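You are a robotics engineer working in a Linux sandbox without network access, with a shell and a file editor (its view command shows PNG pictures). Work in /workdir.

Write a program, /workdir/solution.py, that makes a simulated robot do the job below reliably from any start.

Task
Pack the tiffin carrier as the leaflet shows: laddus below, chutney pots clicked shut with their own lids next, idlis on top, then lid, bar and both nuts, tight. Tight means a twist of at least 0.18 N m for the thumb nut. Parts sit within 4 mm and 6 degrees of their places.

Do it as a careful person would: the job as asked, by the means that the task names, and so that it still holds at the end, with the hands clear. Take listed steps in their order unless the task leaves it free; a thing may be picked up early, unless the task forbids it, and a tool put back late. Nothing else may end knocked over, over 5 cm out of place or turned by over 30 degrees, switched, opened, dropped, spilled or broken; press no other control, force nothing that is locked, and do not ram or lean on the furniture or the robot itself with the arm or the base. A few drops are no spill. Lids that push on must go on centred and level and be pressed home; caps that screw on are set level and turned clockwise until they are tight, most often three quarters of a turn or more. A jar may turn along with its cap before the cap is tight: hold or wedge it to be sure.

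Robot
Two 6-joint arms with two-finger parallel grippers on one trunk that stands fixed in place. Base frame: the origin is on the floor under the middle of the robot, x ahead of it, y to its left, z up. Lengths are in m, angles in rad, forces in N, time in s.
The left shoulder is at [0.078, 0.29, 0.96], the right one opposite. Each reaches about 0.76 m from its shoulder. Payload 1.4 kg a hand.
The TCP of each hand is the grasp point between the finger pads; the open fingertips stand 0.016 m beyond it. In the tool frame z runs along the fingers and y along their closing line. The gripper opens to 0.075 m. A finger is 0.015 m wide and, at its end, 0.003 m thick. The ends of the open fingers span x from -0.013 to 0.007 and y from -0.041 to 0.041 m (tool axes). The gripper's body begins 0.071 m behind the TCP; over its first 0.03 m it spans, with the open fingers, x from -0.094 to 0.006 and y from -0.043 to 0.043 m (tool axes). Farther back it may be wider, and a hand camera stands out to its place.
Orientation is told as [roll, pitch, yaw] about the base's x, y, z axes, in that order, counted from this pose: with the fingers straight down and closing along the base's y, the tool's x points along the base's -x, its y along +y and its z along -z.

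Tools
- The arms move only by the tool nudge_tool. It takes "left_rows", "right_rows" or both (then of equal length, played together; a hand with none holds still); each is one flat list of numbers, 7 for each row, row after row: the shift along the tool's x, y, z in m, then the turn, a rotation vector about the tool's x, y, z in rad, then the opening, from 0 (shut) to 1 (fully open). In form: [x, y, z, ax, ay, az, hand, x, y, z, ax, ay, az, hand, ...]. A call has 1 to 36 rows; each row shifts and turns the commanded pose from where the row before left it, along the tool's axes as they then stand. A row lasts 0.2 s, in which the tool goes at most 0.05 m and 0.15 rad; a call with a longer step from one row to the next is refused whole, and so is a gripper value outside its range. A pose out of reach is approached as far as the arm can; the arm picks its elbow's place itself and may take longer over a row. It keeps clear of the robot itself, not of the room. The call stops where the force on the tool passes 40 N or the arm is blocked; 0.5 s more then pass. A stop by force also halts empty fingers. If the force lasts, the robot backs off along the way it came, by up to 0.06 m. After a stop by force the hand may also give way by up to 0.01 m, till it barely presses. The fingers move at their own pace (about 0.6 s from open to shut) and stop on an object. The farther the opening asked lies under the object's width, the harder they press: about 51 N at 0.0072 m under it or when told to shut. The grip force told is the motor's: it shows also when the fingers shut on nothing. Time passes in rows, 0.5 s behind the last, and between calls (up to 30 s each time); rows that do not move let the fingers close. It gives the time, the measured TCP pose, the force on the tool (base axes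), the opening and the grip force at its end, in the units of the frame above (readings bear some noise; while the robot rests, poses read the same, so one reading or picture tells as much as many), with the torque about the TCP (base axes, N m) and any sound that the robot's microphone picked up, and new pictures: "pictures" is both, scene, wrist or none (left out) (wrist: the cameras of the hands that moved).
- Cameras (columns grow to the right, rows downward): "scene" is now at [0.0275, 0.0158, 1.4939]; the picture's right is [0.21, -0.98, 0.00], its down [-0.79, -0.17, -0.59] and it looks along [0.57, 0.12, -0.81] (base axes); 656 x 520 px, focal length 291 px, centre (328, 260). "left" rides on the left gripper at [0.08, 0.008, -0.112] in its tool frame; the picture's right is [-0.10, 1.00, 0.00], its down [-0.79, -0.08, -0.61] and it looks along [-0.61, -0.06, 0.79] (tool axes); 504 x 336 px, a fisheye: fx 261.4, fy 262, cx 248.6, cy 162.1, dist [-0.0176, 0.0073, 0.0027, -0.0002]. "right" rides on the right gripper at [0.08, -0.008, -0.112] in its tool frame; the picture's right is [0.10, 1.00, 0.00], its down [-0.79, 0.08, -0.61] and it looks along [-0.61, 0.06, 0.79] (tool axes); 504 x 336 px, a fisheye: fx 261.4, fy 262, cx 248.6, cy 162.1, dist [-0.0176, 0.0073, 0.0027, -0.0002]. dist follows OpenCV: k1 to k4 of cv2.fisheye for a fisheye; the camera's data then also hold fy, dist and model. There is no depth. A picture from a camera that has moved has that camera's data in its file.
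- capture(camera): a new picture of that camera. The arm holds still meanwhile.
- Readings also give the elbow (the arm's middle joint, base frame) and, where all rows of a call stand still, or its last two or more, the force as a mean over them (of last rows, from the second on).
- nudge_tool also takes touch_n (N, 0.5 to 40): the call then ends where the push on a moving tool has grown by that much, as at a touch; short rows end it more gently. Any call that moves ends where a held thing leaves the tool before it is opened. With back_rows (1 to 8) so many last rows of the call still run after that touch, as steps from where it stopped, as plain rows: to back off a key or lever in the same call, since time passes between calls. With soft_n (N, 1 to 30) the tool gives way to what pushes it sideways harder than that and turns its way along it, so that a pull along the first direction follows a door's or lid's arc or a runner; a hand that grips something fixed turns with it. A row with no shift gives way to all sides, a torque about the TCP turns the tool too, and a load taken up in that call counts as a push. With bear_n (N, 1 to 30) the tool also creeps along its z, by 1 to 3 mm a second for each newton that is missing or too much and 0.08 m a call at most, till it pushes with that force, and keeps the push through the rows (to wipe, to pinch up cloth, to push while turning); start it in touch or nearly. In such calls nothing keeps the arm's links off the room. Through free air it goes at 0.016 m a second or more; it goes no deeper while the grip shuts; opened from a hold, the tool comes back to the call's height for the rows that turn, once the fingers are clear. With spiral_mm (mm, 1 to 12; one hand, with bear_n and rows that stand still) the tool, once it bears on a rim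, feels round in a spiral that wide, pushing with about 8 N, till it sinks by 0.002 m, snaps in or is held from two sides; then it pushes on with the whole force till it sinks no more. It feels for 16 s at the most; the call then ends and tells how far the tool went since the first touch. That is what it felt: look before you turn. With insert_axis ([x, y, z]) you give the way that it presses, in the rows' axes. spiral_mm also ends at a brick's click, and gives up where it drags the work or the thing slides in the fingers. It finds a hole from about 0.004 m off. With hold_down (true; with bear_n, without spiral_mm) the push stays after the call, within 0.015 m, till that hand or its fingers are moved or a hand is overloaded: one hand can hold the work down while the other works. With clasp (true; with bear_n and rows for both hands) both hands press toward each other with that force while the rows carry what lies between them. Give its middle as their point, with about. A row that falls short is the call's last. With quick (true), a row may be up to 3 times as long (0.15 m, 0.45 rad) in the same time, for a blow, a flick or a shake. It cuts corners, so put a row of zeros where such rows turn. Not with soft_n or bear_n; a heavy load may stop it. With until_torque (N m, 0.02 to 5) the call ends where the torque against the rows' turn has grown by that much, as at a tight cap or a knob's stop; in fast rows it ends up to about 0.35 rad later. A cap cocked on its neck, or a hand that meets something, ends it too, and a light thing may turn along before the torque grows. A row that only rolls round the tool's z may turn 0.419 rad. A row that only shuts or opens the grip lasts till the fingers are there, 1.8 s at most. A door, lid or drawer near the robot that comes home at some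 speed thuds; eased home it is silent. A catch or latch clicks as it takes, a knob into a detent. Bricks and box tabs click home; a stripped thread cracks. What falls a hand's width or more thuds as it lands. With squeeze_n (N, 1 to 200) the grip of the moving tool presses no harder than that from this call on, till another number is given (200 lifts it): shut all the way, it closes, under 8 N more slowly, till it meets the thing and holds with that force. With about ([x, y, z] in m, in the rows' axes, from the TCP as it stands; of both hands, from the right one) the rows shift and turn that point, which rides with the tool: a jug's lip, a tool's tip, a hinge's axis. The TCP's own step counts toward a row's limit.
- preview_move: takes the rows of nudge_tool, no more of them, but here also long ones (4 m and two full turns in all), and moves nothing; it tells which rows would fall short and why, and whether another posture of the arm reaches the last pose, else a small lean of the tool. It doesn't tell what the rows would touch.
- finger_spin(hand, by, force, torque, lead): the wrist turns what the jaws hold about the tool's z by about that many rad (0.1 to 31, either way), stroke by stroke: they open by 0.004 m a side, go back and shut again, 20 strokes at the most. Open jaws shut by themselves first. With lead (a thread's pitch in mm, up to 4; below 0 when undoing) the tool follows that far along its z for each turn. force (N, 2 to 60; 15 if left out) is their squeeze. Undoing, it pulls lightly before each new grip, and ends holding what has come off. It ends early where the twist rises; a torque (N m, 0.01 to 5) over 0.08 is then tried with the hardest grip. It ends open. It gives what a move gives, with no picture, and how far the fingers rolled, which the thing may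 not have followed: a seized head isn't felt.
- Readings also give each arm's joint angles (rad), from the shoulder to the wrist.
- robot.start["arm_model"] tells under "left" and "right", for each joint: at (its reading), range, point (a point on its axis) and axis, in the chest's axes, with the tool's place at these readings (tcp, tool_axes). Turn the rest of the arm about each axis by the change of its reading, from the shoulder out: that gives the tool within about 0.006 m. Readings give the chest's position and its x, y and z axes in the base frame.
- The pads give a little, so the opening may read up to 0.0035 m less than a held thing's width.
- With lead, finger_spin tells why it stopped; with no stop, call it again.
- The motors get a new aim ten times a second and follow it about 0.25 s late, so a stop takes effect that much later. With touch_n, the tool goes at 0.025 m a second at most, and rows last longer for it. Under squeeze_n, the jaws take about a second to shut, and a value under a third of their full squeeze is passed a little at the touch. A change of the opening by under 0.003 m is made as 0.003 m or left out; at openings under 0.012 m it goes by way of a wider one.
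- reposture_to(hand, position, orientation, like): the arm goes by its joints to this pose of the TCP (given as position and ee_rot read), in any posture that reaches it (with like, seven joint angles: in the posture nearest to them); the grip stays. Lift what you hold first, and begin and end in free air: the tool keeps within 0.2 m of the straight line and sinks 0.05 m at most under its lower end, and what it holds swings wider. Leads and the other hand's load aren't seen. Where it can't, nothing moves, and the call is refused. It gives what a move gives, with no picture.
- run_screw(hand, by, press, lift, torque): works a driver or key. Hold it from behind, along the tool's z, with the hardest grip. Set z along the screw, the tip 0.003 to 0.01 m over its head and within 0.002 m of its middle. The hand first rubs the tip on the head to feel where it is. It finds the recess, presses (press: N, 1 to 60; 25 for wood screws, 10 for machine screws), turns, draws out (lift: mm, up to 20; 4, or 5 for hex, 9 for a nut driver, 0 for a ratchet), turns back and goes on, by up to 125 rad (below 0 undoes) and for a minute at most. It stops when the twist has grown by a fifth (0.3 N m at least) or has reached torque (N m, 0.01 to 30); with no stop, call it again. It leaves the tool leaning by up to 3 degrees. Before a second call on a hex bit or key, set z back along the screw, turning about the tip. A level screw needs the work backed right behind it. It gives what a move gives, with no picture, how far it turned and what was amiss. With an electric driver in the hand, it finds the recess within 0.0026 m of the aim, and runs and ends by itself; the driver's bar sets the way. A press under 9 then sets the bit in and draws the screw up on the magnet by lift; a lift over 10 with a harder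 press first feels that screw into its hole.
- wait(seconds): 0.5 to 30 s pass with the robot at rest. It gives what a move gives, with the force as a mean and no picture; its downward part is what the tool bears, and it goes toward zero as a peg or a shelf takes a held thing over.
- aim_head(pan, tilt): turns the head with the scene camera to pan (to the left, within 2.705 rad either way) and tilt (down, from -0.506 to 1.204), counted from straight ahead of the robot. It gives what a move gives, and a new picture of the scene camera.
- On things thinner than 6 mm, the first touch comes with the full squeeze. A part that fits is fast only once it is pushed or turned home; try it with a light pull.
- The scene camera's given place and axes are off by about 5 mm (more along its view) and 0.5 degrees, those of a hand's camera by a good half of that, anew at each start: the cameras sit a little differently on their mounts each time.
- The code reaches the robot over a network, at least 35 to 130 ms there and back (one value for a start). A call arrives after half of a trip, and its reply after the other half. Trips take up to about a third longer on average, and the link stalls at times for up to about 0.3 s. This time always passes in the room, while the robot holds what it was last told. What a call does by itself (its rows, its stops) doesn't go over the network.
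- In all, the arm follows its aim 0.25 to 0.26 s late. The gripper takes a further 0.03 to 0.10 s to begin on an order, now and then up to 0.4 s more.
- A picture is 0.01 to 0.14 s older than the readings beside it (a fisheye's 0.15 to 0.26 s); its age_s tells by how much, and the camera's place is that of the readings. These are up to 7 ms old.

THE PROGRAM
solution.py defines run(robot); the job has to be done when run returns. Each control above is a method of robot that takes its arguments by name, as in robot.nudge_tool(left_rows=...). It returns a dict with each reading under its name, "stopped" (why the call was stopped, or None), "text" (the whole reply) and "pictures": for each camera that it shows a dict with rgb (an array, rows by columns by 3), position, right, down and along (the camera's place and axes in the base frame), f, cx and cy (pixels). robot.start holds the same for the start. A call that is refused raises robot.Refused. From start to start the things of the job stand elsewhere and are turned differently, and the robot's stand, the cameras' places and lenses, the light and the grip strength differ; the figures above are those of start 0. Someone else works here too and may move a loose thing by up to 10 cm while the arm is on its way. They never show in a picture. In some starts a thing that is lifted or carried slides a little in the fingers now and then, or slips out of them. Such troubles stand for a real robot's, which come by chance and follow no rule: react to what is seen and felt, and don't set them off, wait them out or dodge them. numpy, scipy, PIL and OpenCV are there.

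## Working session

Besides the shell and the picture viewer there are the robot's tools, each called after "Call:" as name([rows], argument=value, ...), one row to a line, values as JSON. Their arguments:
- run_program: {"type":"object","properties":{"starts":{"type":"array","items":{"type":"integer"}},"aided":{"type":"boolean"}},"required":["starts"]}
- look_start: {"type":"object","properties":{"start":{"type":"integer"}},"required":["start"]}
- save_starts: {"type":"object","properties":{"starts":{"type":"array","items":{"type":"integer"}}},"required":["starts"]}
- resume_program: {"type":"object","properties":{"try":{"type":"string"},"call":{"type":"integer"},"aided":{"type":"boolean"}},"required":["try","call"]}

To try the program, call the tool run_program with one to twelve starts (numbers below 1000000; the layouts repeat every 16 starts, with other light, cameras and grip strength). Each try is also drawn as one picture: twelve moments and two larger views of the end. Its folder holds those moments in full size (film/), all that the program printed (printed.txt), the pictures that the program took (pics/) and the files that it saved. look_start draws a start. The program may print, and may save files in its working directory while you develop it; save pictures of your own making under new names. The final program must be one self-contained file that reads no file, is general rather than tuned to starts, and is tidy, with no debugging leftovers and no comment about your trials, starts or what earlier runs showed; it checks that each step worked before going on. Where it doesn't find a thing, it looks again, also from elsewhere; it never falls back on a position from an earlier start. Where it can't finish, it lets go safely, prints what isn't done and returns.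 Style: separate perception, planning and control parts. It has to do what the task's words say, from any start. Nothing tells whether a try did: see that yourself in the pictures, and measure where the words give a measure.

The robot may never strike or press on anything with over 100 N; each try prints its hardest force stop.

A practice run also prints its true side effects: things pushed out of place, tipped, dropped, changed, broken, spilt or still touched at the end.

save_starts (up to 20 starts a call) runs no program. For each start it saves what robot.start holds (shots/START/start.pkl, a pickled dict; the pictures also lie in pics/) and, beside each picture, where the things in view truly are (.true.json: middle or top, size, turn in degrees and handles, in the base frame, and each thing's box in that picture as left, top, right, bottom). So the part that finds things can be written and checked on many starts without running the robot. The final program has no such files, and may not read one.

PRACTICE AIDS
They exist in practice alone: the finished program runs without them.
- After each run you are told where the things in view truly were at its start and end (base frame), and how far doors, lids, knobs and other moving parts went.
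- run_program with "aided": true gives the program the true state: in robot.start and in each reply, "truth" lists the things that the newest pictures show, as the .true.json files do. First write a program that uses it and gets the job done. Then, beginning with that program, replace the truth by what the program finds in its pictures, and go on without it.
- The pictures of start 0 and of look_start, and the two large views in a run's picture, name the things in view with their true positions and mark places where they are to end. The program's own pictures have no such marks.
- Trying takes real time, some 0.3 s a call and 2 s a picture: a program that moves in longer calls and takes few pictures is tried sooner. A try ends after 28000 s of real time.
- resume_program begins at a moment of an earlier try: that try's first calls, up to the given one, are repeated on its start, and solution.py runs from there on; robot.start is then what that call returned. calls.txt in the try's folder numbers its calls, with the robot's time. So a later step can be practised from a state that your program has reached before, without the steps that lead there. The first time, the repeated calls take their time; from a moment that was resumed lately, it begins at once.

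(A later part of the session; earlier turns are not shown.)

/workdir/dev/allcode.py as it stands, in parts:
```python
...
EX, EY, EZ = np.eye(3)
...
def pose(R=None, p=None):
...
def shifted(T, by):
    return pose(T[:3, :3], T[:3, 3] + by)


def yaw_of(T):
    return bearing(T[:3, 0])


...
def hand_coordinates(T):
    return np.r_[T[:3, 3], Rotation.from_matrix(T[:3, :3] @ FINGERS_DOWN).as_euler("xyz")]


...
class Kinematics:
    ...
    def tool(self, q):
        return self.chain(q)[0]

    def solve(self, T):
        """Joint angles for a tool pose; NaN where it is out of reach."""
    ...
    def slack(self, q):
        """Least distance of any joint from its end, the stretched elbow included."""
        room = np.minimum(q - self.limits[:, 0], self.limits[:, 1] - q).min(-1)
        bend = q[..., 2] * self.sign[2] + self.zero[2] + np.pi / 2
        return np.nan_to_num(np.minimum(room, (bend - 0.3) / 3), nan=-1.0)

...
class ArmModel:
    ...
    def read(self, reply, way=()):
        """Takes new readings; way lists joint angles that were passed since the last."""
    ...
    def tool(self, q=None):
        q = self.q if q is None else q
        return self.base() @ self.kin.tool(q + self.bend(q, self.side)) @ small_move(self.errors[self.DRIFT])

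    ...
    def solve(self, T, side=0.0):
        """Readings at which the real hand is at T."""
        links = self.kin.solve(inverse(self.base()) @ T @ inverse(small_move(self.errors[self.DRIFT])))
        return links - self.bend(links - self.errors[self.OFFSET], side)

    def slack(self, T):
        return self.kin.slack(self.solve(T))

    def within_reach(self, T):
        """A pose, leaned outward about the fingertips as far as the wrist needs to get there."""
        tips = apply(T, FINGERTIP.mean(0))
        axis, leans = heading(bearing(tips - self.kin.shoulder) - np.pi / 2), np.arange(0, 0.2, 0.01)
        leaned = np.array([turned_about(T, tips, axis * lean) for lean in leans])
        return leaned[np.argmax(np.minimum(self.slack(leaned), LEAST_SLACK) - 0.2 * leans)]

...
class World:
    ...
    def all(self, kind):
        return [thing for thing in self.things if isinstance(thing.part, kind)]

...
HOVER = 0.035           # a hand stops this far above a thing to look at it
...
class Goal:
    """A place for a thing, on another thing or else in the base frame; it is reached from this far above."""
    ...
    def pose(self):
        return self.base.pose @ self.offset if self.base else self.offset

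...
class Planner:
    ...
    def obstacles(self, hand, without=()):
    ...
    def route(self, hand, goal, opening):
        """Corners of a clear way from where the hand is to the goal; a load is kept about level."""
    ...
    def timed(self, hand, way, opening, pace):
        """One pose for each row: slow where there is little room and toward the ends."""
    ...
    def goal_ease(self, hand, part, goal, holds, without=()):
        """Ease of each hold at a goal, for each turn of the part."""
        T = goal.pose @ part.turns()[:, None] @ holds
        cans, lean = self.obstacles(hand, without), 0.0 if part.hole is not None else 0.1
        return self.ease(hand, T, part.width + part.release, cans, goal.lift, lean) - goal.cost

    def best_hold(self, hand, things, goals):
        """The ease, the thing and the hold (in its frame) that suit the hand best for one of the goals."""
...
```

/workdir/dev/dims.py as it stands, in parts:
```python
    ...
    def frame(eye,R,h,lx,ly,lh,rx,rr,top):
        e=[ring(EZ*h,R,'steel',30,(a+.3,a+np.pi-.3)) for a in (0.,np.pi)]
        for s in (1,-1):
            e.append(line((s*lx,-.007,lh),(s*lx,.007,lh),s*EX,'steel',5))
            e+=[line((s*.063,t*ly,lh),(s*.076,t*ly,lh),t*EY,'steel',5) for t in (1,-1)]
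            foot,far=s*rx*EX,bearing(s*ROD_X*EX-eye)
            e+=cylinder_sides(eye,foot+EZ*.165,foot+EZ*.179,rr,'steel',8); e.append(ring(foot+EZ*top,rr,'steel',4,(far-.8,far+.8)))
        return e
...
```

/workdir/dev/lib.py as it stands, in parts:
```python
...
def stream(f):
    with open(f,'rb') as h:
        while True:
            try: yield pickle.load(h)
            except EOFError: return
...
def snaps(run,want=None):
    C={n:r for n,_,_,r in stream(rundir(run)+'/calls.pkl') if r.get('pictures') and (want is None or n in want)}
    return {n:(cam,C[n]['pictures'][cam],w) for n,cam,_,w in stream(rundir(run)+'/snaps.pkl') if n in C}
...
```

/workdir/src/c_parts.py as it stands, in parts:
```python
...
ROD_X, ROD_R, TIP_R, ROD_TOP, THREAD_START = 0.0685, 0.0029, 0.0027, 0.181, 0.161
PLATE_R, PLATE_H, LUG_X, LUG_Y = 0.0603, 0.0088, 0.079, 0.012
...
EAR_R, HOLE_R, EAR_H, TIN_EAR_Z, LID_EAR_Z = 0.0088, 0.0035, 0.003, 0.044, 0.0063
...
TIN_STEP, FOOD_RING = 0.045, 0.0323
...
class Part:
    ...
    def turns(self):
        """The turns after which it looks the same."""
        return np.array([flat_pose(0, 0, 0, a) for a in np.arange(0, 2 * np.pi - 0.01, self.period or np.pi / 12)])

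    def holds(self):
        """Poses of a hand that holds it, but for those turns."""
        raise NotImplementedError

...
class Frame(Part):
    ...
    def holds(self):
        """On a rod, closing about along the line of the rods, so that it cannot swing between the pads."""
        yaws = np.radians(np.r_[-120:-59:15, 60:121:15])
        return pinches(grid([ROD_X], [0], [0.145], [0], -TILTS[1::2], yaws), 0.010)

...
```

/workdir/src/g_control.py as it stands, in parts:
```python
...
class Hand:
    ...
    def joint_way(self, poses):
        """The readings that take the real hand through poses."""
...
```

```bash
cd /workdir && export OMP_NUM_THREADS=1 OPENBLAS_NUM_THREADS=1; cp solution.py dev/sol_v2.py; sed -n 95,292p src/f_plan.py; cat src/b_arm.py | sed -n 60,221p
```

```text
class Planner:
    def __init__(self, world):
        self.world = world
        self.unknown_top = TABLE_Z + ROD_TOP     # things not found yet may stand this high
        self.rod_views = []                      # the ways in which the camera has looked at a rod
        self.dice = np.random.default_rng(0)

    def load(self, hand):
        """Spheres round what the hand holds, in its tool frame."""
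        held = [thing for thing in self.world.things if thing.holder == hand]
        return np.vstack([np.zeros((0, 4))] + [carried(t.pose, spheres_round(t.part.cans())) for t in held])

    def obstacles(self, hand, without=()):
        world = self.world
        without = [*without] + [thing for thing in world.things if thing.holder == hand]
        cans = [world.cans(without)] + [placed_cans(thing.part.fittings(), thing.pose) for thing in world.things
                                        if thing.packed and thing not in without]
        x, y = np.linspace(-1, 1, 21) * (TRAY_HALF_X - 0.006), np.linspace(-1, 1, 21) * (TRAY_HALF_Y - 0.006)
        rim = np.vstack([grid(x, y[[0, -1]], [0]), grid(x[[0, -1]], y, [0])])
        sizes = np.tile([0, 0.008, 0, TABLE_Z + TRAY_RIM - 0.004], (len(rim), 1))
        cans += [np.c_[apply(tray.pose, rim)[:, :2], sizes] for tray in world.all(Tray)]
        cans.append([[*arm.kin.shoulder[:2], 0, 0.055, 0, 1.05] for arm in world.arms.values()])
        return np.vstack(cans)

    def room(self, hand, T, opening, cans, load=np.zeros((0, 4))):
        """For each of a stack of hand poses: the least gap to anything, and the joints' slack."""
        arm = self.world.arms[hand]
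        q = arm.solve(T)
        slack, gaps = arm.kin.slack(q), np.full(T.shape[:-2], -AMPLE_ROOM)
        reached = slack > -0.2
        own = carried(T[reached], np.vstack([hand_spheres(opening), load]))
        links = arm.link_spheres(q[reached])
        lowest = (own[..., 2] - own[..., 3]).min(-1)
        over_table = lowest - self.unknown_top
        over_table = np.where((self.unknown_top > TABLE_Z) | (over_table < 0), over_table, 3 * over_table)
        trunk = (np.maximum(own[..., 0] - TRUNK_FRONT, own[..., 2] - TRUNK_TOP) - own[..., 3]).min(-1)
        whole = np.concatenate([own[:, ::6], own[:, -len(load) - 12:], links], 1)
        gaps[reached] = np.min([distance_to_cans(own, cans), distance_to_cans(links[:, 9:], cans), over_table, trunk,
                                self.inside_bounds(whole), self.from_other_arm(hand, whole)], 0)
        return gaps, slack

    def inside_bounds(self, spheres):
        trays = np.array([tray.pose[:2, 3] for tray in self.world.all(Tray)])
        if len(trays) < 2:
            return np.full(len(spheres), AMPLE_ROOM)
        x, y, _, r = np.moveaxis(spheres, -1, 0)
        left = trays[:, 1].max() + TRAY_HALF_Y + SIDE_ROOM["left"] - y
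        right = y - (trays[:, 1].min() - TRAY_HALF_Y - SIDE_ROOM["right"])
        back = trays[:, 0].max() + TRAY_HALF_X + BACK_ROOM - x
        return (np.minimum(np.minimum(left, right), back) - r).min(-1) + 0.02

    def from_other_arm(self, hand, spheres):
        other = with_berth(self.world.arms[other_hand(hand)].spheres())
        spheres, other = with_berth(spheres), np.vstack([other[:-30:5], other[-30:]])
        gaps = np.full(len(spheres), AMPLE_ROOM)
        across = np.abs(spheres[..., 1, None] - np.percentile(other[:, 1], [0, 50, 100])).min((1, 2))
        near = np.flatnonzero(across < 0.18)
        for chunk in np.array_split(near, len(near) // 200 + 1):
            part = spheres[chunk]
            squares = ((part[..., :3] ** 2).sum(-1)[..., None] + (other[:, :3] ** 2).sum(-1)
                       - 2 * part[..., :3] @ other[:, :3].T)
            gaps[chunk] = (np.sqrt(np.abs(squares)) - part[..., 3:] - other[:, 3]).min((1, 2), initial=1.0) - ARM_BERTH
        return gaps

    def route(self, hand, goal, opening):
        """Corners of a clear way from where the hand is to the goal; a load is kept about level."""
        ends = np.array([hand_coordinates(self.world.arms[hand].tool()), hand_coordinates(goal)])
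        cans, load = self.obstacles(hand), self.load(hand)
        end_gaps, end_slack = self.room(hand, hand_pose(ends), opening, cans, load)
        if end_slack[1] < -0.02:
            raise Setback(f"the {hand} hand cannot reach that far")
        end_slack = np.maximum(end_slack, -0.05)

        def fault(ways, parts):
            poses = subdivided(ways, parts)
            gaps, slack = self.room(hand, hand_pose(poses), opening, cans, load)
            away = [np.linalg.norm(poses[..., :3] - end[:3], axis=-1) for end in ends]
            wanted = np.minimum(np.minimum(*(g - 0.002 + 0.2 * d for g, d in zip(end_gaps, away))), 0.018)
            strain = min(0.06, *end_slack) - 0.005 - slack.min(-1)
            return np.maximum((wanted - gaps).max(-1), 0) + 0.4 * np.maximum(strain, 0)

        if fault(ends[None], 30)[0] == 0:
            return ends
        middle = ends + [[0.15], [-0.15]] * (ends[1] - ends[0]) + [0, 0, 0.03, 0, 0, 0]
        spread = np.tile([0.06, 0.05, 0.05, 0.0, 0.05 if len(load) else 0.2, 0.3], (2, 1))
        best, least = None, np.inf
        for round_ in range(9):
            corners = middle + spread * self.dice.normal(size=(50, 2, 6)) * self.dice.uniform(0.2, 1.2, (50, 1, 1))
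            ways = np.concatenate([np.tile(ends[:1], (50, 1, 1)), corners, np.tile(ends[1:], (50, 1, 1))], 1)
            faults = fault(ways, 10)
            costs = 40 * faults + path_length(ways).sum(-1)
            order = np.argsort(costs)
            if costs[order[0]] < least:
                best, least, left_over = ways[order[0]], costs[order[0]], faults[order[0]]
            if left_over == 0 and round_ >= 1:
                break
            middle, spread = (best[1:3] + corners[order[:5]].mean(0)) / 2, spread * 0.85
        if left_over > 0.008:
            raise Setback(f"the {hand} hand finds no clear way")
        return best

    def timed(self, hand, way, opening, pace):
        """One pose for each row: slow where there is little room and toward the ends."""
        dense = subdivided(way, 24)
        along = np.r_[0, np.cumsum(path_length(dense))]
        gaps = self.room(hand, hand_pose(dense), opening, self.obstacles(hand), self.load(hand))[0]
        limits = np.clip(gaps, min(0.006, pace), pace)
        limits = (limits + 0.4 * np.abs(along[:, None] - along)).min(1)
        marks = [0.0]
        while marks[-1] < along[-1]:
            ease = min(0.004 + 0.7 * marks[-1], 0.0012 + 0.55 * (along[-1] - marks[-1]))
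            marks.append(min(marks[-1] + min(np.interp(marks[-1], along, limits), ease), along[-1]))
        return hand_pose(np.array([np.interp(marks[1:] or [0.0], along, column) for column in dense.T]).T)

    def poses_facing(self, hand, point, distances, opening, n=1200):
        """Hand poses with room round them, drawn at random, from which its camera looks toward a point."""
        arm, draw = self.world.arms[hand], self.dice.uniform
        outward = bearing(point - arm.kin.shoulder)
        R = (about(2, outward + draw(-0.4, 0.4, n)) @ about(1, -draw(-0.2, 0.6, n))
             @ about(0, draw(-0.25, 0.25, n)) @ about(2, draw(-1.3, 1.3, n)) @ FINGERS_DOWN)
        rays = unit([-0.33, 0, 0.94]) * draw(*distances, (n, 1))
        T = np.tile(np.eye(4), (n, 1, 1))
        T[:, :3, :3] = R
        T[:, :3, 3] = point - (R @ (arm.mount()[:3, 3] + rays)[..., None])[..., 0]
        T = T[(arm.slack(T) > 0.1) & ((R @ unit(rays)[..., None])[:, 2, 0] < -0.35)]
        return T[self.room(hand, T, opening, self.obstacles(hand), self.load(hand))[0] > 0.025]

    def clearest(self, hand, T, things, opening):
        """Of a stack of hand poses, the one with room round it from which most of these things show."""
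        world, arm = self.world, self.world.arms[hand]
        if len(T) == 0:
            return None
        gaps, slack = self.room(hand, T, opening, self.obstacles(hand), self.load(hand))
        held = [thing for thing in world.things if thing.holder == hand]
        standing = world.cans(held + [thing for thing in things if not thing.part.period])

        def shown(tool):
            camera, count = tool @ arm.mount(), 0
            spheres = carried(tool, hand_spheres(opening)[:-len(CAMERA_BOOM)])
            cans = np.vstack([standing] + [placed_cans(thing.part.cans(), tool @ thing.pose) for thing in held])
            for thing in things:
                points = apply(thing.pose, joined(thing.part.outline(apply(inverse(thing.pose), camera[:3, 3])))[0])
                count += ((np.abs(unit(apply(inverse(camera), points))[:, :2]) < (0.75, 0.55)).all(1)
                          & ~screened(points, camera[:3, 3], spheres)
                          & ~hidden(points + 0.001 * EZ, camera[:3, 3], cans, -0.0007)).sum()
            return count

        return max(T[(gaps > 0.012) & (slack > 0.05)], key=shown, default=None)

    def viewpoints(self, hand, point, distances, count, opening=MAX_OPENING):
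        """Hand poses, as unlike each other as may be, from which its camera has a point in plain view."""
        arm, T = self.world.arms[hand], self.poses_facing(hand, point, distances, opening)
        if len(T) == 0:
            return []
        q = arm.solve(T) * [2, 2, 2, 1.5, 1.5, 0.7]
        chosen = [np.linalg.norm(q - np.median(q, 0), axis=1).argmin()]
        while len(chosen) < count:
            chosen.append(np.linalg.norm(q[:, None] - q[chosen], axis=2).min(1).argmax())
        tour = chosen[:1]
        while set(chosen) - set(tour):
            tour.append(min(set(chosen) - set(tour), key=lambda i: np.linalg.norm(q[i] - q[tour[-1]])))
        return list(T[tour])

    def ease(self, hand, T, opening, cans, lift, lean=0.1):
        """How well poses suit the hand, as a gap in m: room round it, and reach there and lifted, where it may lean."""
        arm = self.world.arms[hand]
        raised = T.copy()
        raised[..., 2, 3] += lift
        q = arm.solve(T)
        ease = 0.1 * np.minimum(arm.kin.slack(q), arm.slack(raised) + 0.02 + lean) - 0.001
        fit = ease > 0
        ease[fit] = np.minimum(ease[fit], self.room(hand, T[fit], opening, cans)[0])
        ease[~fit] -= 0.01
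        awkward = 0.0003 * np.nan_to_num(4 * q[..., 4] ** 2 + q[..., 5] ** 2) + 0.014 * (1 + T[..., 2, 2])
        return np.minimum(ease, 0.009 + 0.1 * ease) - awkward * np.clip(ease / 0.01, 0.2, 1.0)

    def goal_ease(self, hand, part, goal, holds, without=()):
        """Ease of each hold at a goal, for each turn of the part."""
        T = goal.pose @ part.turns()[:, None] @ holds
        cans, lean = self.obstacles(hand, without), 0.0 if part.hole is not None else 0.1
        return self.ease(hand, T, part.width + part.release, cans, goal.lift, lean) - goal.cost

    def best_hold(self, hand, things, goals):
        """The ease, the thing and the hold (in its frame) that suit the hand best for one of the goals."""
        part, choices = things[0].part, []
        holds, turns = part.holds(), part.turns()
        at_goal = np.max([self.goal_ease(hand, part, goal, holds, things).max(0) for goal in goals], 0)
        for thing in things:
            cans = self.obstacles(hand, [thing])
            at_start = self.ease(hand, thing.pose @ turns[:, None] @ holds, thing.opening, cans, HOVER)
            ease = -0.003 * np.logaddexp(-at_start.max(0) / 0.003, -at_goal / 0.003)
            best = ease.argmax()
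            choices.append((ease[best], thing, turns[at_start[:, best].argmax()] @ holds[best]))
        return max(choices, key=lambda choice: choice[0])

    def leeway(self, hand, part):
        axes = unit(np.array(model["axis"])[JOINT_SLOTS])
        tool = pose(orthonormal(np.array(model["tool_axes"]).T), np.array(model["tcp"]) + chest)
        self.limits = np.array(model["range"])[JOINT_SLOTS]
        self.shoulder = np.r_[points[0, :2], points[1, 2]]
        wrist = points[4] + axes[4] * ((points[5] - points[4]) @ axes[4])
        self.links = [np.linalg.norm(b - a) for a, b in
                      zip([self.shoulder, *points[1:4]], [*points[1:4], wrist])]
        self.wrist = apply(inverse(tool), wrist) * [1, 0, 1]
        self.sign, self.zero = np.ones(6), np.zeros(6)
        ideal = self.solve(tool)
        self.sign = np.sign((self.chain(ideal)[2] * axes).sum(1))
        self.zero = ideal - self.sign * np.array(model["at"])[JOINT_SLOTS]

    def chain(self, q):
        """Tool pose, and a point and the direction of each joint's axis."""
        c = np.asarray(q) * self.sign + self.zero
        swing = about(2, c[..., 0])
        upper, fore, wrist = (swing @ about(1, c[..., 1:k].sum(-1)) for k in (2, 3, 4))
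        p1 = self.shoulder + self.links[0] * swing[..., 0]
        p2 = p1 + self.links[1] * upper[..., 2]
        p3 = p2 + self.links[2] * fore[..., 0]
        p4 = p3 - self.links[3] * wrist[..., 2]
        R = wrist @ about(0, c[..., 4]) @ about(2, c[..., 5])
        T = np.zeros(c.shape[:-1] + (4, 4))
        T[..., :3, :3] = R @ FINGERS_DOWN
        T[..., :3, 3] = p4 - T[..., :3, :3] @ self.wrist
        T[..., 3, 3] = 1
        points = np.stack([0 * p1 + self.shoulder, p1, p2, p3, p4, p4], -2)
        axes = np.stack([swing[..., 2]] + [swing[..., 1]] * 3 + [wrist[..., 0], R[..., 2]], -2)
        return T, points, axes * self.sign[:, None]

    def tool(self, q):
        return self.chain(q)[0]

    def solve(self, T):
        """Joint angles for a tool pose; NaN where it is out of reach."""
        w = T[..., :3, 3] + T[..., :3, :3] @ self.wrist - self.shoulder
        c0 = np.arctan2(w[..., 1], w[..., 0])
        M = about(2, -c0) @ T[..., :3, :3] @ FINGERS_DOWN
        c4 = np.arcsin(np.clip(-M[..., 1, 2], -1, 1))
        c5 = np.arctan2(M[..., 1, 0], M[..., 1, 1])
        pitch = np.arctan2(M[..., 0, 2], M[..., 2, 2])
        ahead = np.hypot(w[..., 0], w[..., 1]) - self.links[0] + self.links[3] * np.sin(pitch)
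        up = w[..., 2] + self.links[3] * np.cos(pitch)
        a, b, d = self.links[1], self.links[2], np.hypot(ahead, up)
        with np.errstate(invalid="ignore"):
            c1 = np.arctan2(ahead, up) - np.arccos((a * a + d * d - b * b) / (2 * a * d))
        fore = np.arctan2(a * np.cos(c1) - up, ahead - a * np.sin(c1))
        c = np.stack([c0, c1, fore - c1, pitch - fore, c4, c5], -1)
        return (c - self.zero) * self.sign

    def slack(self, q):
        """Least distance of any joint from its end, the stretched elbow included."""
        room = np.minimum(q - self.limits[:, 0], self.limits[:, 1] - q).min(-1)
        bend = q[..., 2] * self.sign[2] + self.zero[2] + np.pi / 2
        return np.nan_to_num(np.minimum(room, (bend - 0.3) / 3), nan=-1.0)

    def weight_torques(self, q):
        """Rough torque of the links' weight about each joint."""
        T, P, A = self.chain(q)
        hand = T[..., :3, 3] + T[..., :3, :3] @ [-0.04, 0.0, -0.09]
        middles = np.concatenate([(P[..., :5, :] + P[..., 1:, :]) / 2, hand[..., None, :]], -2)
        weights = 9.81 * np.array([0.0, 1.2, 1.0, 0.45, 0.4, 0.9])
        borne = np.triu(np.tile(weights, (6, 1)))
        lever = borne @ middles - borne.sum(1)[:, None] * P
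        return (np.cross(lever, -EZ) * A).sum(-1)


class ArmModel:
    """Where the hand and its camera really are, given the readings and learnt errors."""

    OFFSET, BASE, SAG, PLAY, DRIFT, MOUNT = (slice(6 * i, 6 * i + 6) for i in range(6))
    USUAL = np.r_[np.zeros(12), 0.0, 0.0006, 0.0005, 0.005, 0.005, 0.0,
                  0.0025, 0.0, 0.0, 0.0005, 0.002, 0.001, np.zeros(12)]
    DRIFT_SPREAD = np.array([0.0005] * 3 + [0.0016] * 3)
    SPREAD = np.r_[0.015, 0.02, 0.02, 0.05, 0.04, 0.05,
                   0.012, 0.008, 0.008, 0.015, 0.025, 0.015,
                   0.0, 0.001, 0.0015, 0.005, 0.005, 0.0,
                   0.0015, 0.0005, 0.0005, 0.001, 0.001, 0.001,
                   DRIFT_SPREAD,
                   0.003, 0.003, 0.003, 0.004, 0.004, 0.004]

    def __init__(self, start, hand):
        self.hand = hand
        self.kin = Kinematics(start, hand)
        self.errors = self.USUAL.copy()
        self.side = np.zeros(6)
        self.q = np.array(start[hand + "_joint angles"])[JOINT_SLOTS]
        self.read(start)
        self.stated_mount = inverse(read_pose(start, hand)) @ camera_pose(start["pictures"][hand])

    def read(self, reply, way=()):
        """Takes new readings; way lists joint angles that were passed since the last."""
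        q = np.array(reply[self.hand + "_joint angles"])[JOINT_SLOTS]
        T, P, A = self.kin.chain(q)
        told = read_pose(reply, self.hand)
        J = np.vstack([np.cross(A, T[:3, 3] - P).T / 1e-4, A.T / 4e-4, np.eye(6) / 8e-4])
        miss = np.r_[(told[:3, 3] - T[:3, 3]) / 1e-4, turn_vector(told[:3, :3] @ T[:3, :3].T) / 4e-4, np.zeros(6)]
        for passed in [*way, q + np.linalg.lstsq(J, miss, rcond=None)[0]]:
            self.side = self.side_after(self.side, passed - self.q)
            self.q = passed
        self.opening = float(reply[self.hand + "_grip_width"])

    def side_after(self, side, step):
        """Which flank of its play each joint lies on (-1 to 1) after a step."""
        return np.clip(side + step / np.maximum(self.errors[self.PLAY], 0.001), -1, 1)

    def base(self):
        at = pose(p=self.kin.shoulder)
        return at @ small_move(self.errors[self.BASE]) @ inverse(at)

    def bend(self, q, side):
        e = self.errors
        return e[self.OFFSET] + e[self.SAG] * self.kin.weight_torques(q) - e[self.PLAY] * side

    def tool(self, q=None):
        q = self.q if q is None else q
        return self.base() @ self.kin.tool(q + self.bend(q, self.side)) @ small_move(self.errors[self.DRIFT])

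    def mount(self):
        return self.stated_mount @ small_move(self.errors[self.MOUNT])

    def camera(self):
        return self.tool() @ self.mount()

    def solve(self, T, side=0.0):
        """Readings at which the real hand is at T."""
        links = self.kin.solve(inverse(self.base()) @ T @ inverse(small_move(self.errors[self.DRIFT])))
        return links - self.bend(links - self.errors[self.OFFSET], side)

    def slack(self, T):
        return self.kin.slack(self.solve(T))

    def within_reach(self, T):
        """A pose, leaned outward about the fingertips as far as the wrist needs to get there."""
        tips = apply(T, FINGERTIP.mean(0))
        axis, leans = heading(bearing(tips - self.kin.shoulder) - np.pi / 2), np.arange(0, 0.2, 0.01)
        leaned = np.array([turned_about(T, tips, axis * lean) for lean in leans])
        return leaned[np.argmax(np.minimum(self.slack(leaned), LEAST_SLACK) - 0.2 * leans)]

    def link_spheres(self, q):
        """Spheres that fill the arm from its shoulder to its wrist."""
        P = apply(self.base(), self.kin.chain(q + self.errors[self.OFFSET])[1])
        ahead = unit(np.cross(P[..., 4, :] - P[..., 3, :], np.cross(P[..., 2, :] - P[..., 1, :],
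                                                                    P[..., 3, :] - P[..., 2, :])))
        centres = [P[..., j, :] + t * (P[..., j + 1, :] - P[..., j, :]) for j in (1, 2) for t in np.arange(6) / 6]
        centres += [P[..., 3, :], P[..., 4, :], P[..., 4, :] + 0.045 * ahead]
        radii = np.array([0.055] * 7 + [0.045] * 6 + [0.038, 0.032])
        centres = np.stack(centres, -2)
        return np.concatenate([centres, np.broadcast_to(radii[:, None], centres.shape[:-1] + (1,))], -1)

    def spheres(self):
        return np.vstack([carried(self.tool(), hand_spheres(self.opening)), self.link_spheres(self.q)])

    def sensitivity(self):
        """How the real hand moves (base axes) with each of the errors."""
        _, P, A = self.kin.chain(self.q + self.bend(self.q, self.side))
        joints = adjoint(self.base()) @ np.vstack([np.cross(P, A).T, A.T])
        return np.hstack([joints, adjoint(pose(p=self.kin.shoulder)), joints * self.kin.weight_torques(self.q),
                          -joints * self.side, adjoint(self.tool()), np.zeros((6, 6))])
```

```bash
cd /workdir && export OMP_NUM_THREADS=1 OPENBLAS_NUM_THREADS=1; cat > /tmp/rb.py <<'E'
exec(open('/workdir/dev/lib.py').read())
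import traceback
np.set_printoptions(precision=3,suppress=True,linewidth=200)
def load(d,want):
    for f in sorted(glob.glob('/workdir/runs/%s/ck_*.pkl'%d)):
        n,_,tag,job=pickle.load(open(f,'rb'))
        if tag==want: return job
for d in ('036_start48','036_start32','032_start32'):
    job=load(d,20); hand=job.hands['right']; bar=job.world.all(Bar)[0]
    z = PLATE_H + TIN_STEP * 3 + LID_EAR_Z; mouth=ROD_TOP-bar.part.hole-z
    goals=[Goal(job.frame, pose(p=EZ * z), mouth + 0.014)]
    ease,thing,hold=job.planner.best_hold('right',[bar],goals)
    arm=hand.arm; T=shifted(bar.pose@hold,EZ*HOVER)
    print(d,'ease',ease,'hold',hand_coordinates(bar.pose@hold),'slack',arm.kin.slack(arm.solve(bar.pose@hold)),'hover',arm.kin.slack(arm.solve(T)),'within',arm.kin.slack(arm.solve(arm.within_reach(T))), hand_coordinates(arm.within_reach(T)))
    op=max(hand.width,min(hand.opening,bar.opening))
    try:
        way=job.planner.route('right',arm.within_reach(T),op); print(way)
        poses=job.planner.timed('right',way,op,.028); print(np.array([arm.kin.slack(arm.solve(P)) for P in poses]))
        hand.joint_way(poses)
    except Setback: traceback.print_exc()
E
python3 /tmp/rb.py
```

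```text
036_start48 ease -0.1115017226928379 hold [ 0.622 -0.014  0.793  0.    -0.6   -1.664] slack -1.0 hover -1.0 within -1.0 [ 0.622 -0.014  0.828  0.    -0.6   -1.664]
036_start32 ease -0.03691311016999636 hold [ 0.643 -0.105  0.791  0.    -0.9   -0.087] slack 0.202136004521052 hover 0.1935108628069532 within 0.1935108628069532 [ 0.643 -0.105  0.826  0.    -0.9   -0.087]
[[ 0.213 -0.301  1.003 -0.007 -0.018  0.005]
 [ 0.643 -0.105  0.826  0.    -0.9   -0.087]]
[0.053 0.075 0.112 0.176 0.267 0.357 0.446 0.449 0.442 0.434 0.424 0.413 0.399 0.384 0.365 0.344 0.319 0.291 0.257 0.223 0.205 0.197 0.194]
032_start32 ease -0.041368527379591756 hold [ 0.644 -0.105  0.791 -0.    -0.9   -0.086] slack 0.20058376155717741 hover 0.19221934594003423 within 0.19221934594003423 [ 0.644 -0.105  0.826 -0.    -0.9   -0.086]
[[ 0.211 -0.302  1.003 -0.007 -0.009 -0.001]
 [ 0.644 -0.105  0.826 -0.    -0.9   -0.086]]
[0.049 0.071 0.108 0.172 0.262 0.352 0.441 0.451 0.444 0.436 0.427 0.415 0.402 0.386 0.368 0.346 0.322 0.294 0.26  0.224 0.205 0.196 0.192]Traceback (most recent call last):
  File "/tmp/rb.py", line 17, in <module>
    way=job.planner.route('right',arm.within_reach(T),op); print(way)
  File "/workdir/dev/allcode.py", line 1567, in route
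    raise Setback(f"the {hand} hand cannot reach that far")
allcode.Setback: the right hand cannot reach that far
```

```bash
cd /workdir && export OMP_NUM_THREADS=1 OPENBLAS_NUM_THREADS=1; grep -n "^class Bar" -A32 src/c_parts.py; grep -n "def upright_pinches" -B14 -A12 src/c_parts.py; grep -n "LEANS\|^HOVER\|LEAST_SLACK" src/*.py | head; cat > /tmp/rb2.py <<'E'
exec(open('/workdir/dev/lib.py').read())
np.set_printoptions(precision=3,suppress=True,linewidth=200)
def load(d,want):
    for f in sorted(glob.glob('/workdir/runs/%s/ck_*.pkl'%d)):
        n,_,tag,job=pickle.load(open(f,'rb'))
        if tag==want: return job
for d,tag in (('036_start48',20),('036_start48',15),('036_start32',20)):
    job=load(d,tag); P=job.planner; bar=job.world.all(Bar)[0]; part=bar.part; arm=job.world.arms['right']
    z = PLATE_H + TIN_STEP * 3 + LID_EAR_Z; mouth=ROD_TOP-bar.part.hole-z
    goal=Goal(job.frame, pose(p=EZ * z), mouth + 0.014); holds,turns=part.holds(),part.turns()
    print(d,tag,bar.pose[:3,3],job.frame.pose[:3,3],np.degrees(yaw_of(job.frame.pose)),len(holds),goal.lift)
    G=P.goal_ease('right',part,goal,holds,[bar]); S=P.ease('right',bar.pose@turns[:,None]@holds,bar.opening,P.obstacles('right',[bar]),HOVER)
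    T=goal.pose@turns[:,None]@holds; R=T.copy(); R[...,2,3]+=goal.lift
    e=np.minimum(G.max(0),S.max(0))
    for i in np.argsort(-e)[:9]:
        j=G[:,i].argmax(); k=S[:,i].argmax(); q=arm.solve(T[j,i])
        print('  ',hand_coordinates(holds[i]),'start %.3f (slack %.2f) goal %.3f slack %.2f raised %.2f'%(S[k,i],arm.slack(bar.pose@turns[k]@holds[i]),G[j,i],arm.slack(T[j,i]),arm.slack(R[j,i])),'bend %.2f'%(q[2]*arm.kin.sign[2]+arm.kin.zero[2]+np.pi/2),q)
print(arm.kin.limits)
E
python3 /tmp/rb2.py
```

```text
286:class Bar(Part):
287-    name, period, radius, height, face = "bar", np.pi, BAR_Y, BAR_TOP, BAR_TOP
288-    width, release, weight, hole = 0.052, 0.010, 0.5, 0.0
289-
290-    def holds(self):
291-        return pinches(grid([0], [0], [HANDLE_Z - 0.004], [0], -TILTS, [np.pi / 2]), 0.008)
292-
293-    def outline(self, eye):
294-        x, y, z = BAR_X, BAR_Y, BAR_TOP
295-        edges = [line((-x, s * y, z), (x, s * y, z), s * EY, "steel", 24) for s in (1, -1)]
296-        edges += [line((s * x, -y, z), (s * x, y, z), s * EX, "steel", 8) for s in (1, -1)]
297-        edges += [ring(np.array([s * ROD_X, 0, z]), BAR_HOLE_R, "dark", 10) for s in (1, -1)]
298-        ends = [np.array([s * 0.8 * HANDLE_X, 0, HANDLE_Z]) for s in (1, -1)]
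299-        return edges + cylinder_sides(eye, *ends, HANDLE_R, "dark", 8)
300-
301-    def cans(self):
302-        bottom, top = HANDLE_Z - HANDLE_R, HANDLE_Z + HANDLE_R
303-        return ([(x, 0, 0, BAR_Y, 0, BAR_TOP) for x in np.linspace(-ROD_X, ROD_X, 9)]
304-                + [(x, 0, 0, HANDLE_R, bottom, top) for x in np.linspace(-0.018, 0.018, 5)])
305-
306-
307-class Nut(Part):
308-    name, radius, height, face, colour = "nut", NUT_R, NUT_H, NUT_H / 2, "black"
309-    width, release, hole, catch, sight = 2 * NUT_R, 0.012, 0.0, 0.001, 0.015
310-
311-    def holds(self):
312-        return pinches(grid([0], [0], [0.011], [0], [-0.4, -0.5, -0.6, -0.7], [0]), 0.003, 0.006)
313-
314-    @staticmethod
315-    def turning_holds():
316-        """At these leans the wrist stays about over the nut while the hand turns round it."""
317-        return pinches(grid([0], [0], [0.011], [0], [-0.25, -0.35, -0.15, -0.5, -0.6, -0.7, -0.8], [0]), 0.003, 0.006)
318-
66-    return edges
67-
68-
69-def rim_edges(radius, z):
70-    return [ring(EZ * z, radius, "steel", 36, (a + 0.2, a + np.pi - 0.2)) for a in (0.0, np.pi)]
71-
72-
73-def pinches(c, inset, lowest=0.002):
74-    """Hand poses (rows of coordinates) with the pads on a point, this far from the fingers' ends."""
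75-    T = hand_pose(c) @ pose(p=[0.4 * inset - 0.0005, 0, inset - FINGERTIP[0, 2]])
76-    T[:, 2, 3] += np.maximum(lowest - carried(T, np.c_[FINGERTIP, [0, 0]])[..., 2].min(1), 0)
77-    return T
78-
79-
80:def upright_pinches(z, inset, lowest=0.002, rolls=(0.0,)):
81-    return pinches(grid([0], [0], [z], rolls, -TILTS, [0]), inset, lowest)
82-
83-
84-class Part:
85-    name = ""
86-    period = None       # turn after which the part looks the same; None if it is round
87-    plain = 0           # how many points at the head of its outline do not tell how it is turned
88-    radius = 0.0
89-    height = 0.0
90-    face = 0.0          # height at which it shows as a patch of its colour
91-    floor = None        # height at which a small thing would lie on it
92-    colour = "grey"
src/b_arm.py:7:LEAST_SLACK = 0.035     # nearer to its end, a joint does not follow its aim
src/b_arm.py:198:        return leaned[np.argmax(np.minimum(self.slack(leaned), LEAST_SLACK) - 0.2 * leans)]
src/f_plan.py:7:HOVER = 0.035           # a hand stops this far above a thing to look at it
036_start48 20 [ 0.621 -0.021  0.744] [0.379 0.068 0.74 ] 137.53233415851432 10 0.04489999999999998
   [-0.    -0.003  0.052  0.     0.     1.571] start -0.111 (slack -1.00) goal -0.111 slack -1.00 raised -1.00 bend nan [nan nan nan nan nan nan]
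   [-0.    -0.003  0.052 -0.    -0.1    1.571] start -0.111 (slack -1.00) goal -0.111 slack -1.00 raised -1.00 bend nan [nan nan nan nan nan nan]
   [-0.    -0.004  0.051  0.    -0.2    1.571] start -0.111 (slack -1.00) goal -0.111 slack -1.00 raised -1.00 bend nan [nan nan nan nan nan nan]
   [-0.    -0.005  0.051  0.    -0.3    1.571] start -0.111 (slack -1.00) goal -0.110 slack 0.03 raised -1.00 bend 0.39 [0.83  0.923 0.631 1.367 1.579 0.013]
   [-0.    -0.006  0.05   0.    -0.4    1.571] start -0.111 (slack -1.00) goal -0.111 slack -1.00 raised -1.00 bend nan [nan nan nan nan nan nan]
   [-0.    -0.006  0.05   0.    -0.5    1.571] start -0.111 (slack -1.00) goal -0.111 slack -1.00 raised -1.00 bend nan [nan nan nan nan nan nan]
   [-0.    -0.007  0.049  0.    -0.6    1.571] start -0.111 (slack -1.00) goal -0.095 slack 0.29 raised 0.23 bend 1.16 [0.83  0.519 1.401 0.701 1.58  0.014]
   [-0.    -0.007  0.048  0.    -0.7    1.571] start -0.112 (slack -1.00) goal -0.076 slack 0.34 raised 0.29 bend 1.33 [0.83  0.438 1.569 0.513 1.58  0.014]
   [-0.    -0.008  0.048  0.    -0.8    1.571] start -0.112 (slack -1.00) goal -0.057 slack 0.39 raised 0.35 bend 1.48 [0.83  0.372 1.721 0.329 1.58  0.014]
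036_start48 15 [ 0.648 -0.112  0.744] [0.407 0.103 0.74 ] 135.59249430312133 10 0.04489999999999998
   [-0.    -0.008  0.047  0.    -0.9    1.571] start 0.000 (slack 0.20) goal -0.085 slack 0.37 raised 0.32 bend 1.40 [0.839 0.474 1.641 0.199 1.611 0.046]
   [-0.    -0.008  0.048  0.    -0.8    1.571] start 0.002 (slack 0.14) goal -0.096 slack 0.32 raised 0.27 bend 1.25 [0.838 0.532 1.487 0.396 1.606 0.048]
   [-0.    -0.007  0.048  0.    -0.7    1.571] start 0.001 (slack 0.04) goal -0.109 slack 0.26 raised 0.20 bend 1.07 [0.836 0.609 1.309 0.596 1.601 0.049]
   [-0.    -0.003  0.052  0.     0.     1.571] start -0.111 (slack -1.00) goal -0.111 slack -1.00 raised -1.00 bend nan [nan nan nan nan nan nan]
   [-0.    -0.003  0.052 -0.    -0.1    1.571] start -0.111 (slack -1.00) goal -0.111 slack -1.00 raised -1.00 bend nan [nan nan nan nan nan nan]
   [-0.    -0.004  0.051  0.    -0.2    1.571] start -0.111 (slack -1.00) goal -0.111 slack -1.00 raised -1.00 bend nan [nan nan nan nan nan nan]
   [-0.    -0.005  0.051  0.    -0.3    1.571] start -0.111 (slack -1.00) goal -0.111 slack -1.00 raised -1.00 bend nan [nan nan nan nan nan nan]
   [-0.    -0.006  0.05   0.    -0.4    1.571] start -0.111 (slack -1.00) goal -0.111 slack -1.00 raised -1.00 bend nan [nan nan nan nan nan nan]
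   [-0.    -0.006  0.05   0.    -0.5    1.571] start -0.111 (slack -1.00) goal -0.110 slack 0.09 raised -1.00 bend 0.57 [0.833 0.849 0.815 1.051 1.592 0.049]
036_start32 20 [ 0.651 -0.106  0.744] [0.411 0.102 0.74 ] 136.68745598940998 10 0.04489999999999998
   [-0.    -0.008  0.047  0.    -0.9    1.571] start 0.001 (slack 0.20) goal -0.037 slack 0.37 raised 0.33 bend 1.41 [0.828 0.461 1.653 0.202 1.591 0.034]
   [-0.    -0.008  0.048  0.    -0.8    1.571] start 0.002 (slack 0.14) goal -0.055 slack 0.32 raised 0.27 bend 1.26 [0.827 0.519 1.499 0.397 1.588 0.035]
   [-0.    -0.007  0.048  0.    -0.7    1.571] start 0.001 (slack 0.05) goal -0.074 slack 0.26 raised 0.20 bend 1.08 [0.826 0.596 1.324 0.596 1.586 0.034]
   [-0.    -0.003  0.052  0.     0.     1.571] start -0.111 (slack -1.00) goal -0.111 slack -1.00 raised -1.00 bend nan [nan nan nan nan nan nan]
   [-0.    -0.003  0.052 -0.    -0.1    1.571] start -0.111 (slack -1.00) goal -0.111 slack -1.00 raised -1.00 bend nan [nan nan nan nan nan nan]
   [-0.    -0.004  0.051  0.    -0.2    1.571] start -0.111 (slack -1.00) goal -0.111 slack -1.00 raised -1.00 bend nan [nan nan nan nan nan nan]
   [-0.    -0.005  0.051  0.    -0.3    1.571] start -0.111 (slack -1.00) goal -0.111 slack -1.00 raised -1.00 bend nan [nan nan nan nan nan nan]
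   [-0.    -0.006  0.05   0.    -0.4    1.571] start -0.111 (slack -1.00) goal -0.111 slack -1.00 raised -1.00 bend nan [nan nan nan nan nan nan]
   [-0.    -0.006  0.05   0.    -0.5    1.571] start -0.111 (slack -1.00) goal -0.014 slack 0.10 raised -0.05 bend 0.60 [0.825 0.83  0.843 1.042 1.581 0.033]
[[-2.583  3.019]
 [-1.536  2.059]
 [ 0.035  3.054]
 [-1.536  1.536]
 [ 0.035  3.107]
 [-2.059  2.059]]
```

```bash
cd /workdir && export OMP_NUM_THREADS=1 OPENBLAS_NUM_THREADS=1; ls runs/037_start64 runs/037_start64/pics | head -20; tail -8 runs/037_start64/calls.txt | cut -c1-200; grep -n "bar" runs/036_start48/log.txt | grep look | sed 's/.*\(\[[0-9]*\] look .\).* \(bar[^ ]*\).*/\1 \2/' | tr '\n' ';' | cut -c1-2500; echo; grep -n "def refind" -B2 -A75 src/e_world.py
```

```text
runs/037_start64:
calls.txt
film
film.png
pics
printed.txt
solution.py

runs/037_start64/pics:
000_left.json
000_left.png
000_right.json
000_right.png
000_scene.json
000_scene.png
006_scene.json
006_scene.png
009_right.json
009_right.png
011_right.json
628 1245.6 s nudge_tool
629 1246.5 s nudge_tool
630 1247.7 s nudge_tool
631 1250.8 s nudge_tool
632 1250.9 s capture
633 1257.1 s nudge_tool
634 1259.5 s nudge_tool
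635 1261.2 s nudge_tool
[21] look r bar:90;[23] look r bar:89;[26] look r bar:99;[28] look r bar:93;[53] look l bar:82;[57] look s bar:76;[61] look l bar:91;[64] look l bar:84;[67] look l bar:86;[69] look l bar:83;[71] look l bar:85;[80] look l bar:86;[109] look l bar!0;[128] look r bar:87;[142] look r bar:81;[145] look r bar:59;[152] look r bar:70;[169] look r bar:84;[176] look r bar:85;[178] look r bar:87;[183] look r bar:82;[194] look r bar:89;[197] look r bar:100;[204] look r bar:100;[206] look r bar:91;[221] look r bar:91;[232] look l bar:91;[236] look l bar:83;[238] look l bar:81;[240] look l bar:83;[242] look l bar:76;[245] look l bar:82;[250] look l bar:74;[252] look l bar:69;[255] look l bar:69;[257] look l bar:94;[260] look l bar:89;[266] look l bar:78;[268] look l bar:84;[270] look l bar:78;[274] look l bar:81;[276] look l bar:79;[278] look l bar:82;[280] look l bar:68;[282] look l bar:57;[289] look l bar:76;[293] look r bar:83;[296] look r bar:75;[299] look r bar:89;[318] look r bar:95;[325] look r bar:74;[330] look r bar:82;[334] look r bar:78;[340] look r bar:86;[343] look r bar:86;[347] look r bar:85;[350] look r bar:90;[375] look r bar:75;[381] look r bar:92;[384] look r bar:84;[386] look r bar:92;[388] look r bar:90;[391] look r bar:92;[396] look r bar:83;[399] look r bar:94;[407] look r bar:94;[431] look l bar:86;[435] look r bar:93;[441] look r bar:94;[443] look r bar:87;[445] look r bar:90;[451] look r bar:90;[454] look r bar:93;[459] look r bar:90;[462] look r bar:95;[482] look r bar:73;[484] look r bar:90;[487] look r bar:96;[492] look r bar:89;[495] look r bar:92;[497] look r bar:55;[499] look r bar:89;[501] look r bar:91;[503] look r bar:89;[505] look r bar:74;[512] look r bar:92;[515] look r bar:80;[517] look r bar!34;[520] look r bar:84(3.1,0.2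);[566] look l bar!20;[569] look l bar!20;[572] look l bar!19;[584] look l bar!24;[586] look l bar!20;[634] look l bar!22;

376-        return [T for _, T in sorted(found, key=lambda pair: -pair[0])]
377-
378:    def refind(self, picture, thing, half=0.13, centre=None):
379-        """Looks for a thing that may have been moved; the carrier moves as a whole."""
380-        carrying, old = thing.packed and thing.part.period, thing.pose
381-        group = self.group(thing) if carrying else [thing]
382-        for member in group:
383-            member.lost = True
384-        found = self.find(picture, thing.part, old[:3, 3] if centre is None else centre, half,
385-                          old[2, 3] if carrying else None)
386-        deck, level = (None, None) if found else self.deck(thing.part)
387-        if deck:
388-            found = self.find(picture, thing.part, deck.pose[:3, 3], deck.part.radius, level)
389-            found = [T for T in found if is_over(T, deck)]
390-        for member in group:
391-            member.lost = False
392-        if found:
393-            new = min(found[0] @ thing.part.turns(), key=lambda T: gap(T, old)[1])
394-            if carrying:
395-                for member in group:
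396-                    member.pose = new @ inverse(old) @ member.pose
397-                self.loosen(group, first_spread(thing.part))
398-            else:
399-                self.put(thing, new, first_spread(thing.part), deck)
400-            self.track(picture, thing)
401-        return bool(found)
402-
403-    @staticmethod
404-    def overlaps(part, T, other, other_T):
405-        if isinstance(other, Tray) or not -other.height + 0.005 < other_T[2, 3] - T[2, 3] < part.height - 0.005:
406-            return False
407-        return any(np.linalg.norm((apply(other_T, [x, y, 0]) - T[:3, 3])[:2]) < 0.8 * (r + part.radius)
408-                   for x, y, _, r, _, _ in other.cans() if not (other.height > part.height + 0.01 and r > 0.05
409-                                                                and T[2, 3] > other_T[2, 3] + 0.001))
410-
411-    def seat_evidence(self, picture, tin):
412-        """Positive where a tin shows the two seats of the pots, negative where it shows dividers."""
413-        T = inverse(self.camera(picture)) @ self.where(tin)
414-        eye = inverse(T)[:3, 3]
415-        seats = [ring(np.array([s * SEAT_X, 0, SEAT_H]), SEAT_R, "steel", 40) for s in (1, -1)]
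416-        walls = [line(-0.05 * a + EZ * DIVIDER_H, 0.05 * a + EZ * DIVIDER_H, b, "steel", 40)
417-                 for a, b in ((EX, EY), (EY, EX))]
418-        means = []
419-        for points, _, out, _ in (joined(seats), joined(walls)):
420-            strength, free = picture.line_strength(apply(T, points), out @ T[:3, :3].T)
421-            free &= ~hidden(points, eye, np.array(tin.part.cans()), 0.001)
422-            if free.sum() < 20:
423-                return 0.0
424-            means.append(np.median(strength[free]))
425-        return float(means[0] - means[1])
426-
427-
```

```bash
cd /workdir && export OMP_NUM_THREADS=1 OPENBLAS_NUM_THREADS=1; python3 - <<'E'
exec(open('/workdir/dev/lib.py').read())
last=None
for n,cam,_,w in stream('/workdir/runs/036_start48/snaps.pkl'):
    b=w.all(Bar)
    if b:
        p=b[0].pose[:3,3]
        if last is None or np.linalg.norm(p-last)>.003: print(n,cam,np.round(p*1e3),np.degrees(yaw_of(b[0].pose)),b[0].sight,b[0].share, np.round(w.arms[cam].tool()[:3,3]*1e3) if cam in w.arms else '')
        last=p
E
cat src/h_job.py
```

```text
21 right [ 647. -111.  744.] 85.09733148864721 seen 0.9558823529411765 [491. -99. 899.]
520 right [620. -24. 744.] 174.8819052571494 seen 0.6 [ 483. -261.  805.]
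522 right [621. -21. 744.] 174.64482776684824 seen 0.8378378378378378 [377.  95. 926.]
# =====================================================================================
# Surveying: looking round for the trays, the frame and the parts.
# =====================================================================================

PARKED = {"left": (0.14, 0.48, 0.99, 0.0, 0.0, 0.9), "right": (0.21, -0.30, 1.0, 0.0, 0.0, 0.0)}
PARTS = {"left": [(Tin(), 3), (Lid(), 1)],
         "right": [(Laddu(), 4), (Idli(), 4), (Cap("red"), 1), (Cap("green"), 1), (Pot("red"), 1), (Pot("green"), 1),
                   (Bar(), 1), (Nut(), 2)]}


class Surveyor:
    def __init__(self, robot):
        self.robot = robot
        self.world = World(robot.start)
        self.planner = Planner(self.world)
        self.hands = {name: Hand(robot, self.world, self.planner, name) for name in HANDS}
        self.trays, self.frame, self.seat_votes = {}, None, {}

    # ---- looking round ----

    def park(self, hand):
        hand.go(hand_pose(PARKED[hand.name]))

    def overview(self, pan=0.1, tilt=0.98):
        reply = self.robot.aim_head(pan=pan, tilt=tilt)
        self.hands["left"].take_readings(reply)
        picture = self.world.develop("scene", reply["pictures"]["scene"])
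        self.world.observe(picture, 3)
        return picture

    def find_layout(self):
        world = self.world
        for hand in self.hands.values():
            self.park(hand)
        for pan, tilt in ((0.1, 0.98), (0.35, 0.9), (-0.2, 0.9), (0.1, 1.15)):
            picture = self.overview(pan, tilt)
            for T in world.find_trays(picture):
                if all(gap(T, tray.pose)[0] > 0.2 for tray in world.all(Tray)):
                    world.track(picture, world.add(Tray(), T, on_level(0.01, 0.04)), 3)
            if len(world.all(Tray)) == 2:
                self.trays = dict(zip(HANDS, sorted(world.all(Tray), key=lambda tray: -tray.pose[1, 3])))
                middle = np.mean([tray.pose[:3, 3] for tray in self.trays.values()], 0)
                for T in world.find(picture, Frame(), middle, 0.24, TABLE_Z):
                    if world.ground(T[:3, 3]) == TABLE_Z:
                        self.frame = world.add(Frame(), T, on_level(0.005, 0.1))
                        self.frame.packed = True
                        world.track(picture, self.frame)
                        self.planner.unknown_top = TABLE_Z + TRAY_FLOOR + HANDLE_Z + HANDLE_R
                        return
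        raise Setback("the trays and the frame were not found")

    def stock(self, side):
        return [thing for thing in self.world.things if any(thing.part is part for part, _ in PARTS[side])]

    def missing(self, side, credit=0):
        counts = [(part, count - sum(t.part is part and t.credit >= credit for t in self.world.things))
                  for part, count in PARTS[side]]
        return [(part, count) for part, count in counts if count > 0]

    def take_stock(self, picture, side):
        world = self.world
        for thing in self.stock(side):
            if thing.credit <= 0 or thing.sight == "missed" and thing.credit < 3:
                world.remove(thing)
        for part, count in self.missing(side):
            for T in world.find(picture, part, self.trays[side].pose[:3, 3], 0.2):
                if count > 0 and world.is_vacant(part, T):
                    world.track(picture, world.add(part, T, first_spread(part)))
                    count -= 1
        for tin in world.all(Tin):
            if tin.sight == "seen":
                self.seat_votes[tin] = self.seat_votes.get(tin, 0.0) + world.seat_evidence(picture, tin)

    def tour(self, hand, point, distances, count, tries=2):
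        """Yields pictures of a point from several sides."""
        for view in self.planner.viewpoints(hand.name, point, distances, count, hand.opening):
            if hand.arm.slack(view) > 0.03:
                try:
                    hand.go(view)
                except Setback:
                    continue
                yield hand.look(tries)

    def calibrate(self, side):
        """Fixes an arm's errors by the edges of its tray, till several views in a row agree."""
        hand, tray = self.hands[side], self.trays[side]
        before = self.world.state()
        for _ in range(3):
            agreed = 0
            for count in (1, 4):
                for _ in self.tour(hand, tray.pose[:3, 3] - 0.08 * EX, (0.29, 0.38), count, 3):
                    agreed += 1 if tray.sight == "seen" and tray.share > 0.65 else -1
            if agreed >= 3:
                return
            self.world.restore(before)
        raise Setback(f"the {side} hand's camera does not show its tray where it should")

    def survey(self, side):
        """Looks at a tray from many sides: this finds its parts and calibrates the arm further."""
        hand, tray = self.hands[side], self.trays[side]
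        self.calibrate(side)
        for offset, count in ((0.01, 4), (0.08, 2), (-0.03, 3), (0.1, 3), (0.03, 4)):
            for picture in self.tour(hand, tray.pose[:3, 3] + offset * EX, (0.22, 0.33), count):
                self.take_stock(picture, side)
            if not self.missing(side, credit=2):
                break
        if self.missing(side, credit=1):
            raise Setback("not found: " + ", ".join(part.name for part, _ in self.missing(side, credit=1)))
        list(self.tour(hand, self.frame.pose[:3, 3] + 0.04 * EZ, (0.26, 0.38), 2, 3))
        self.park(hand)
```

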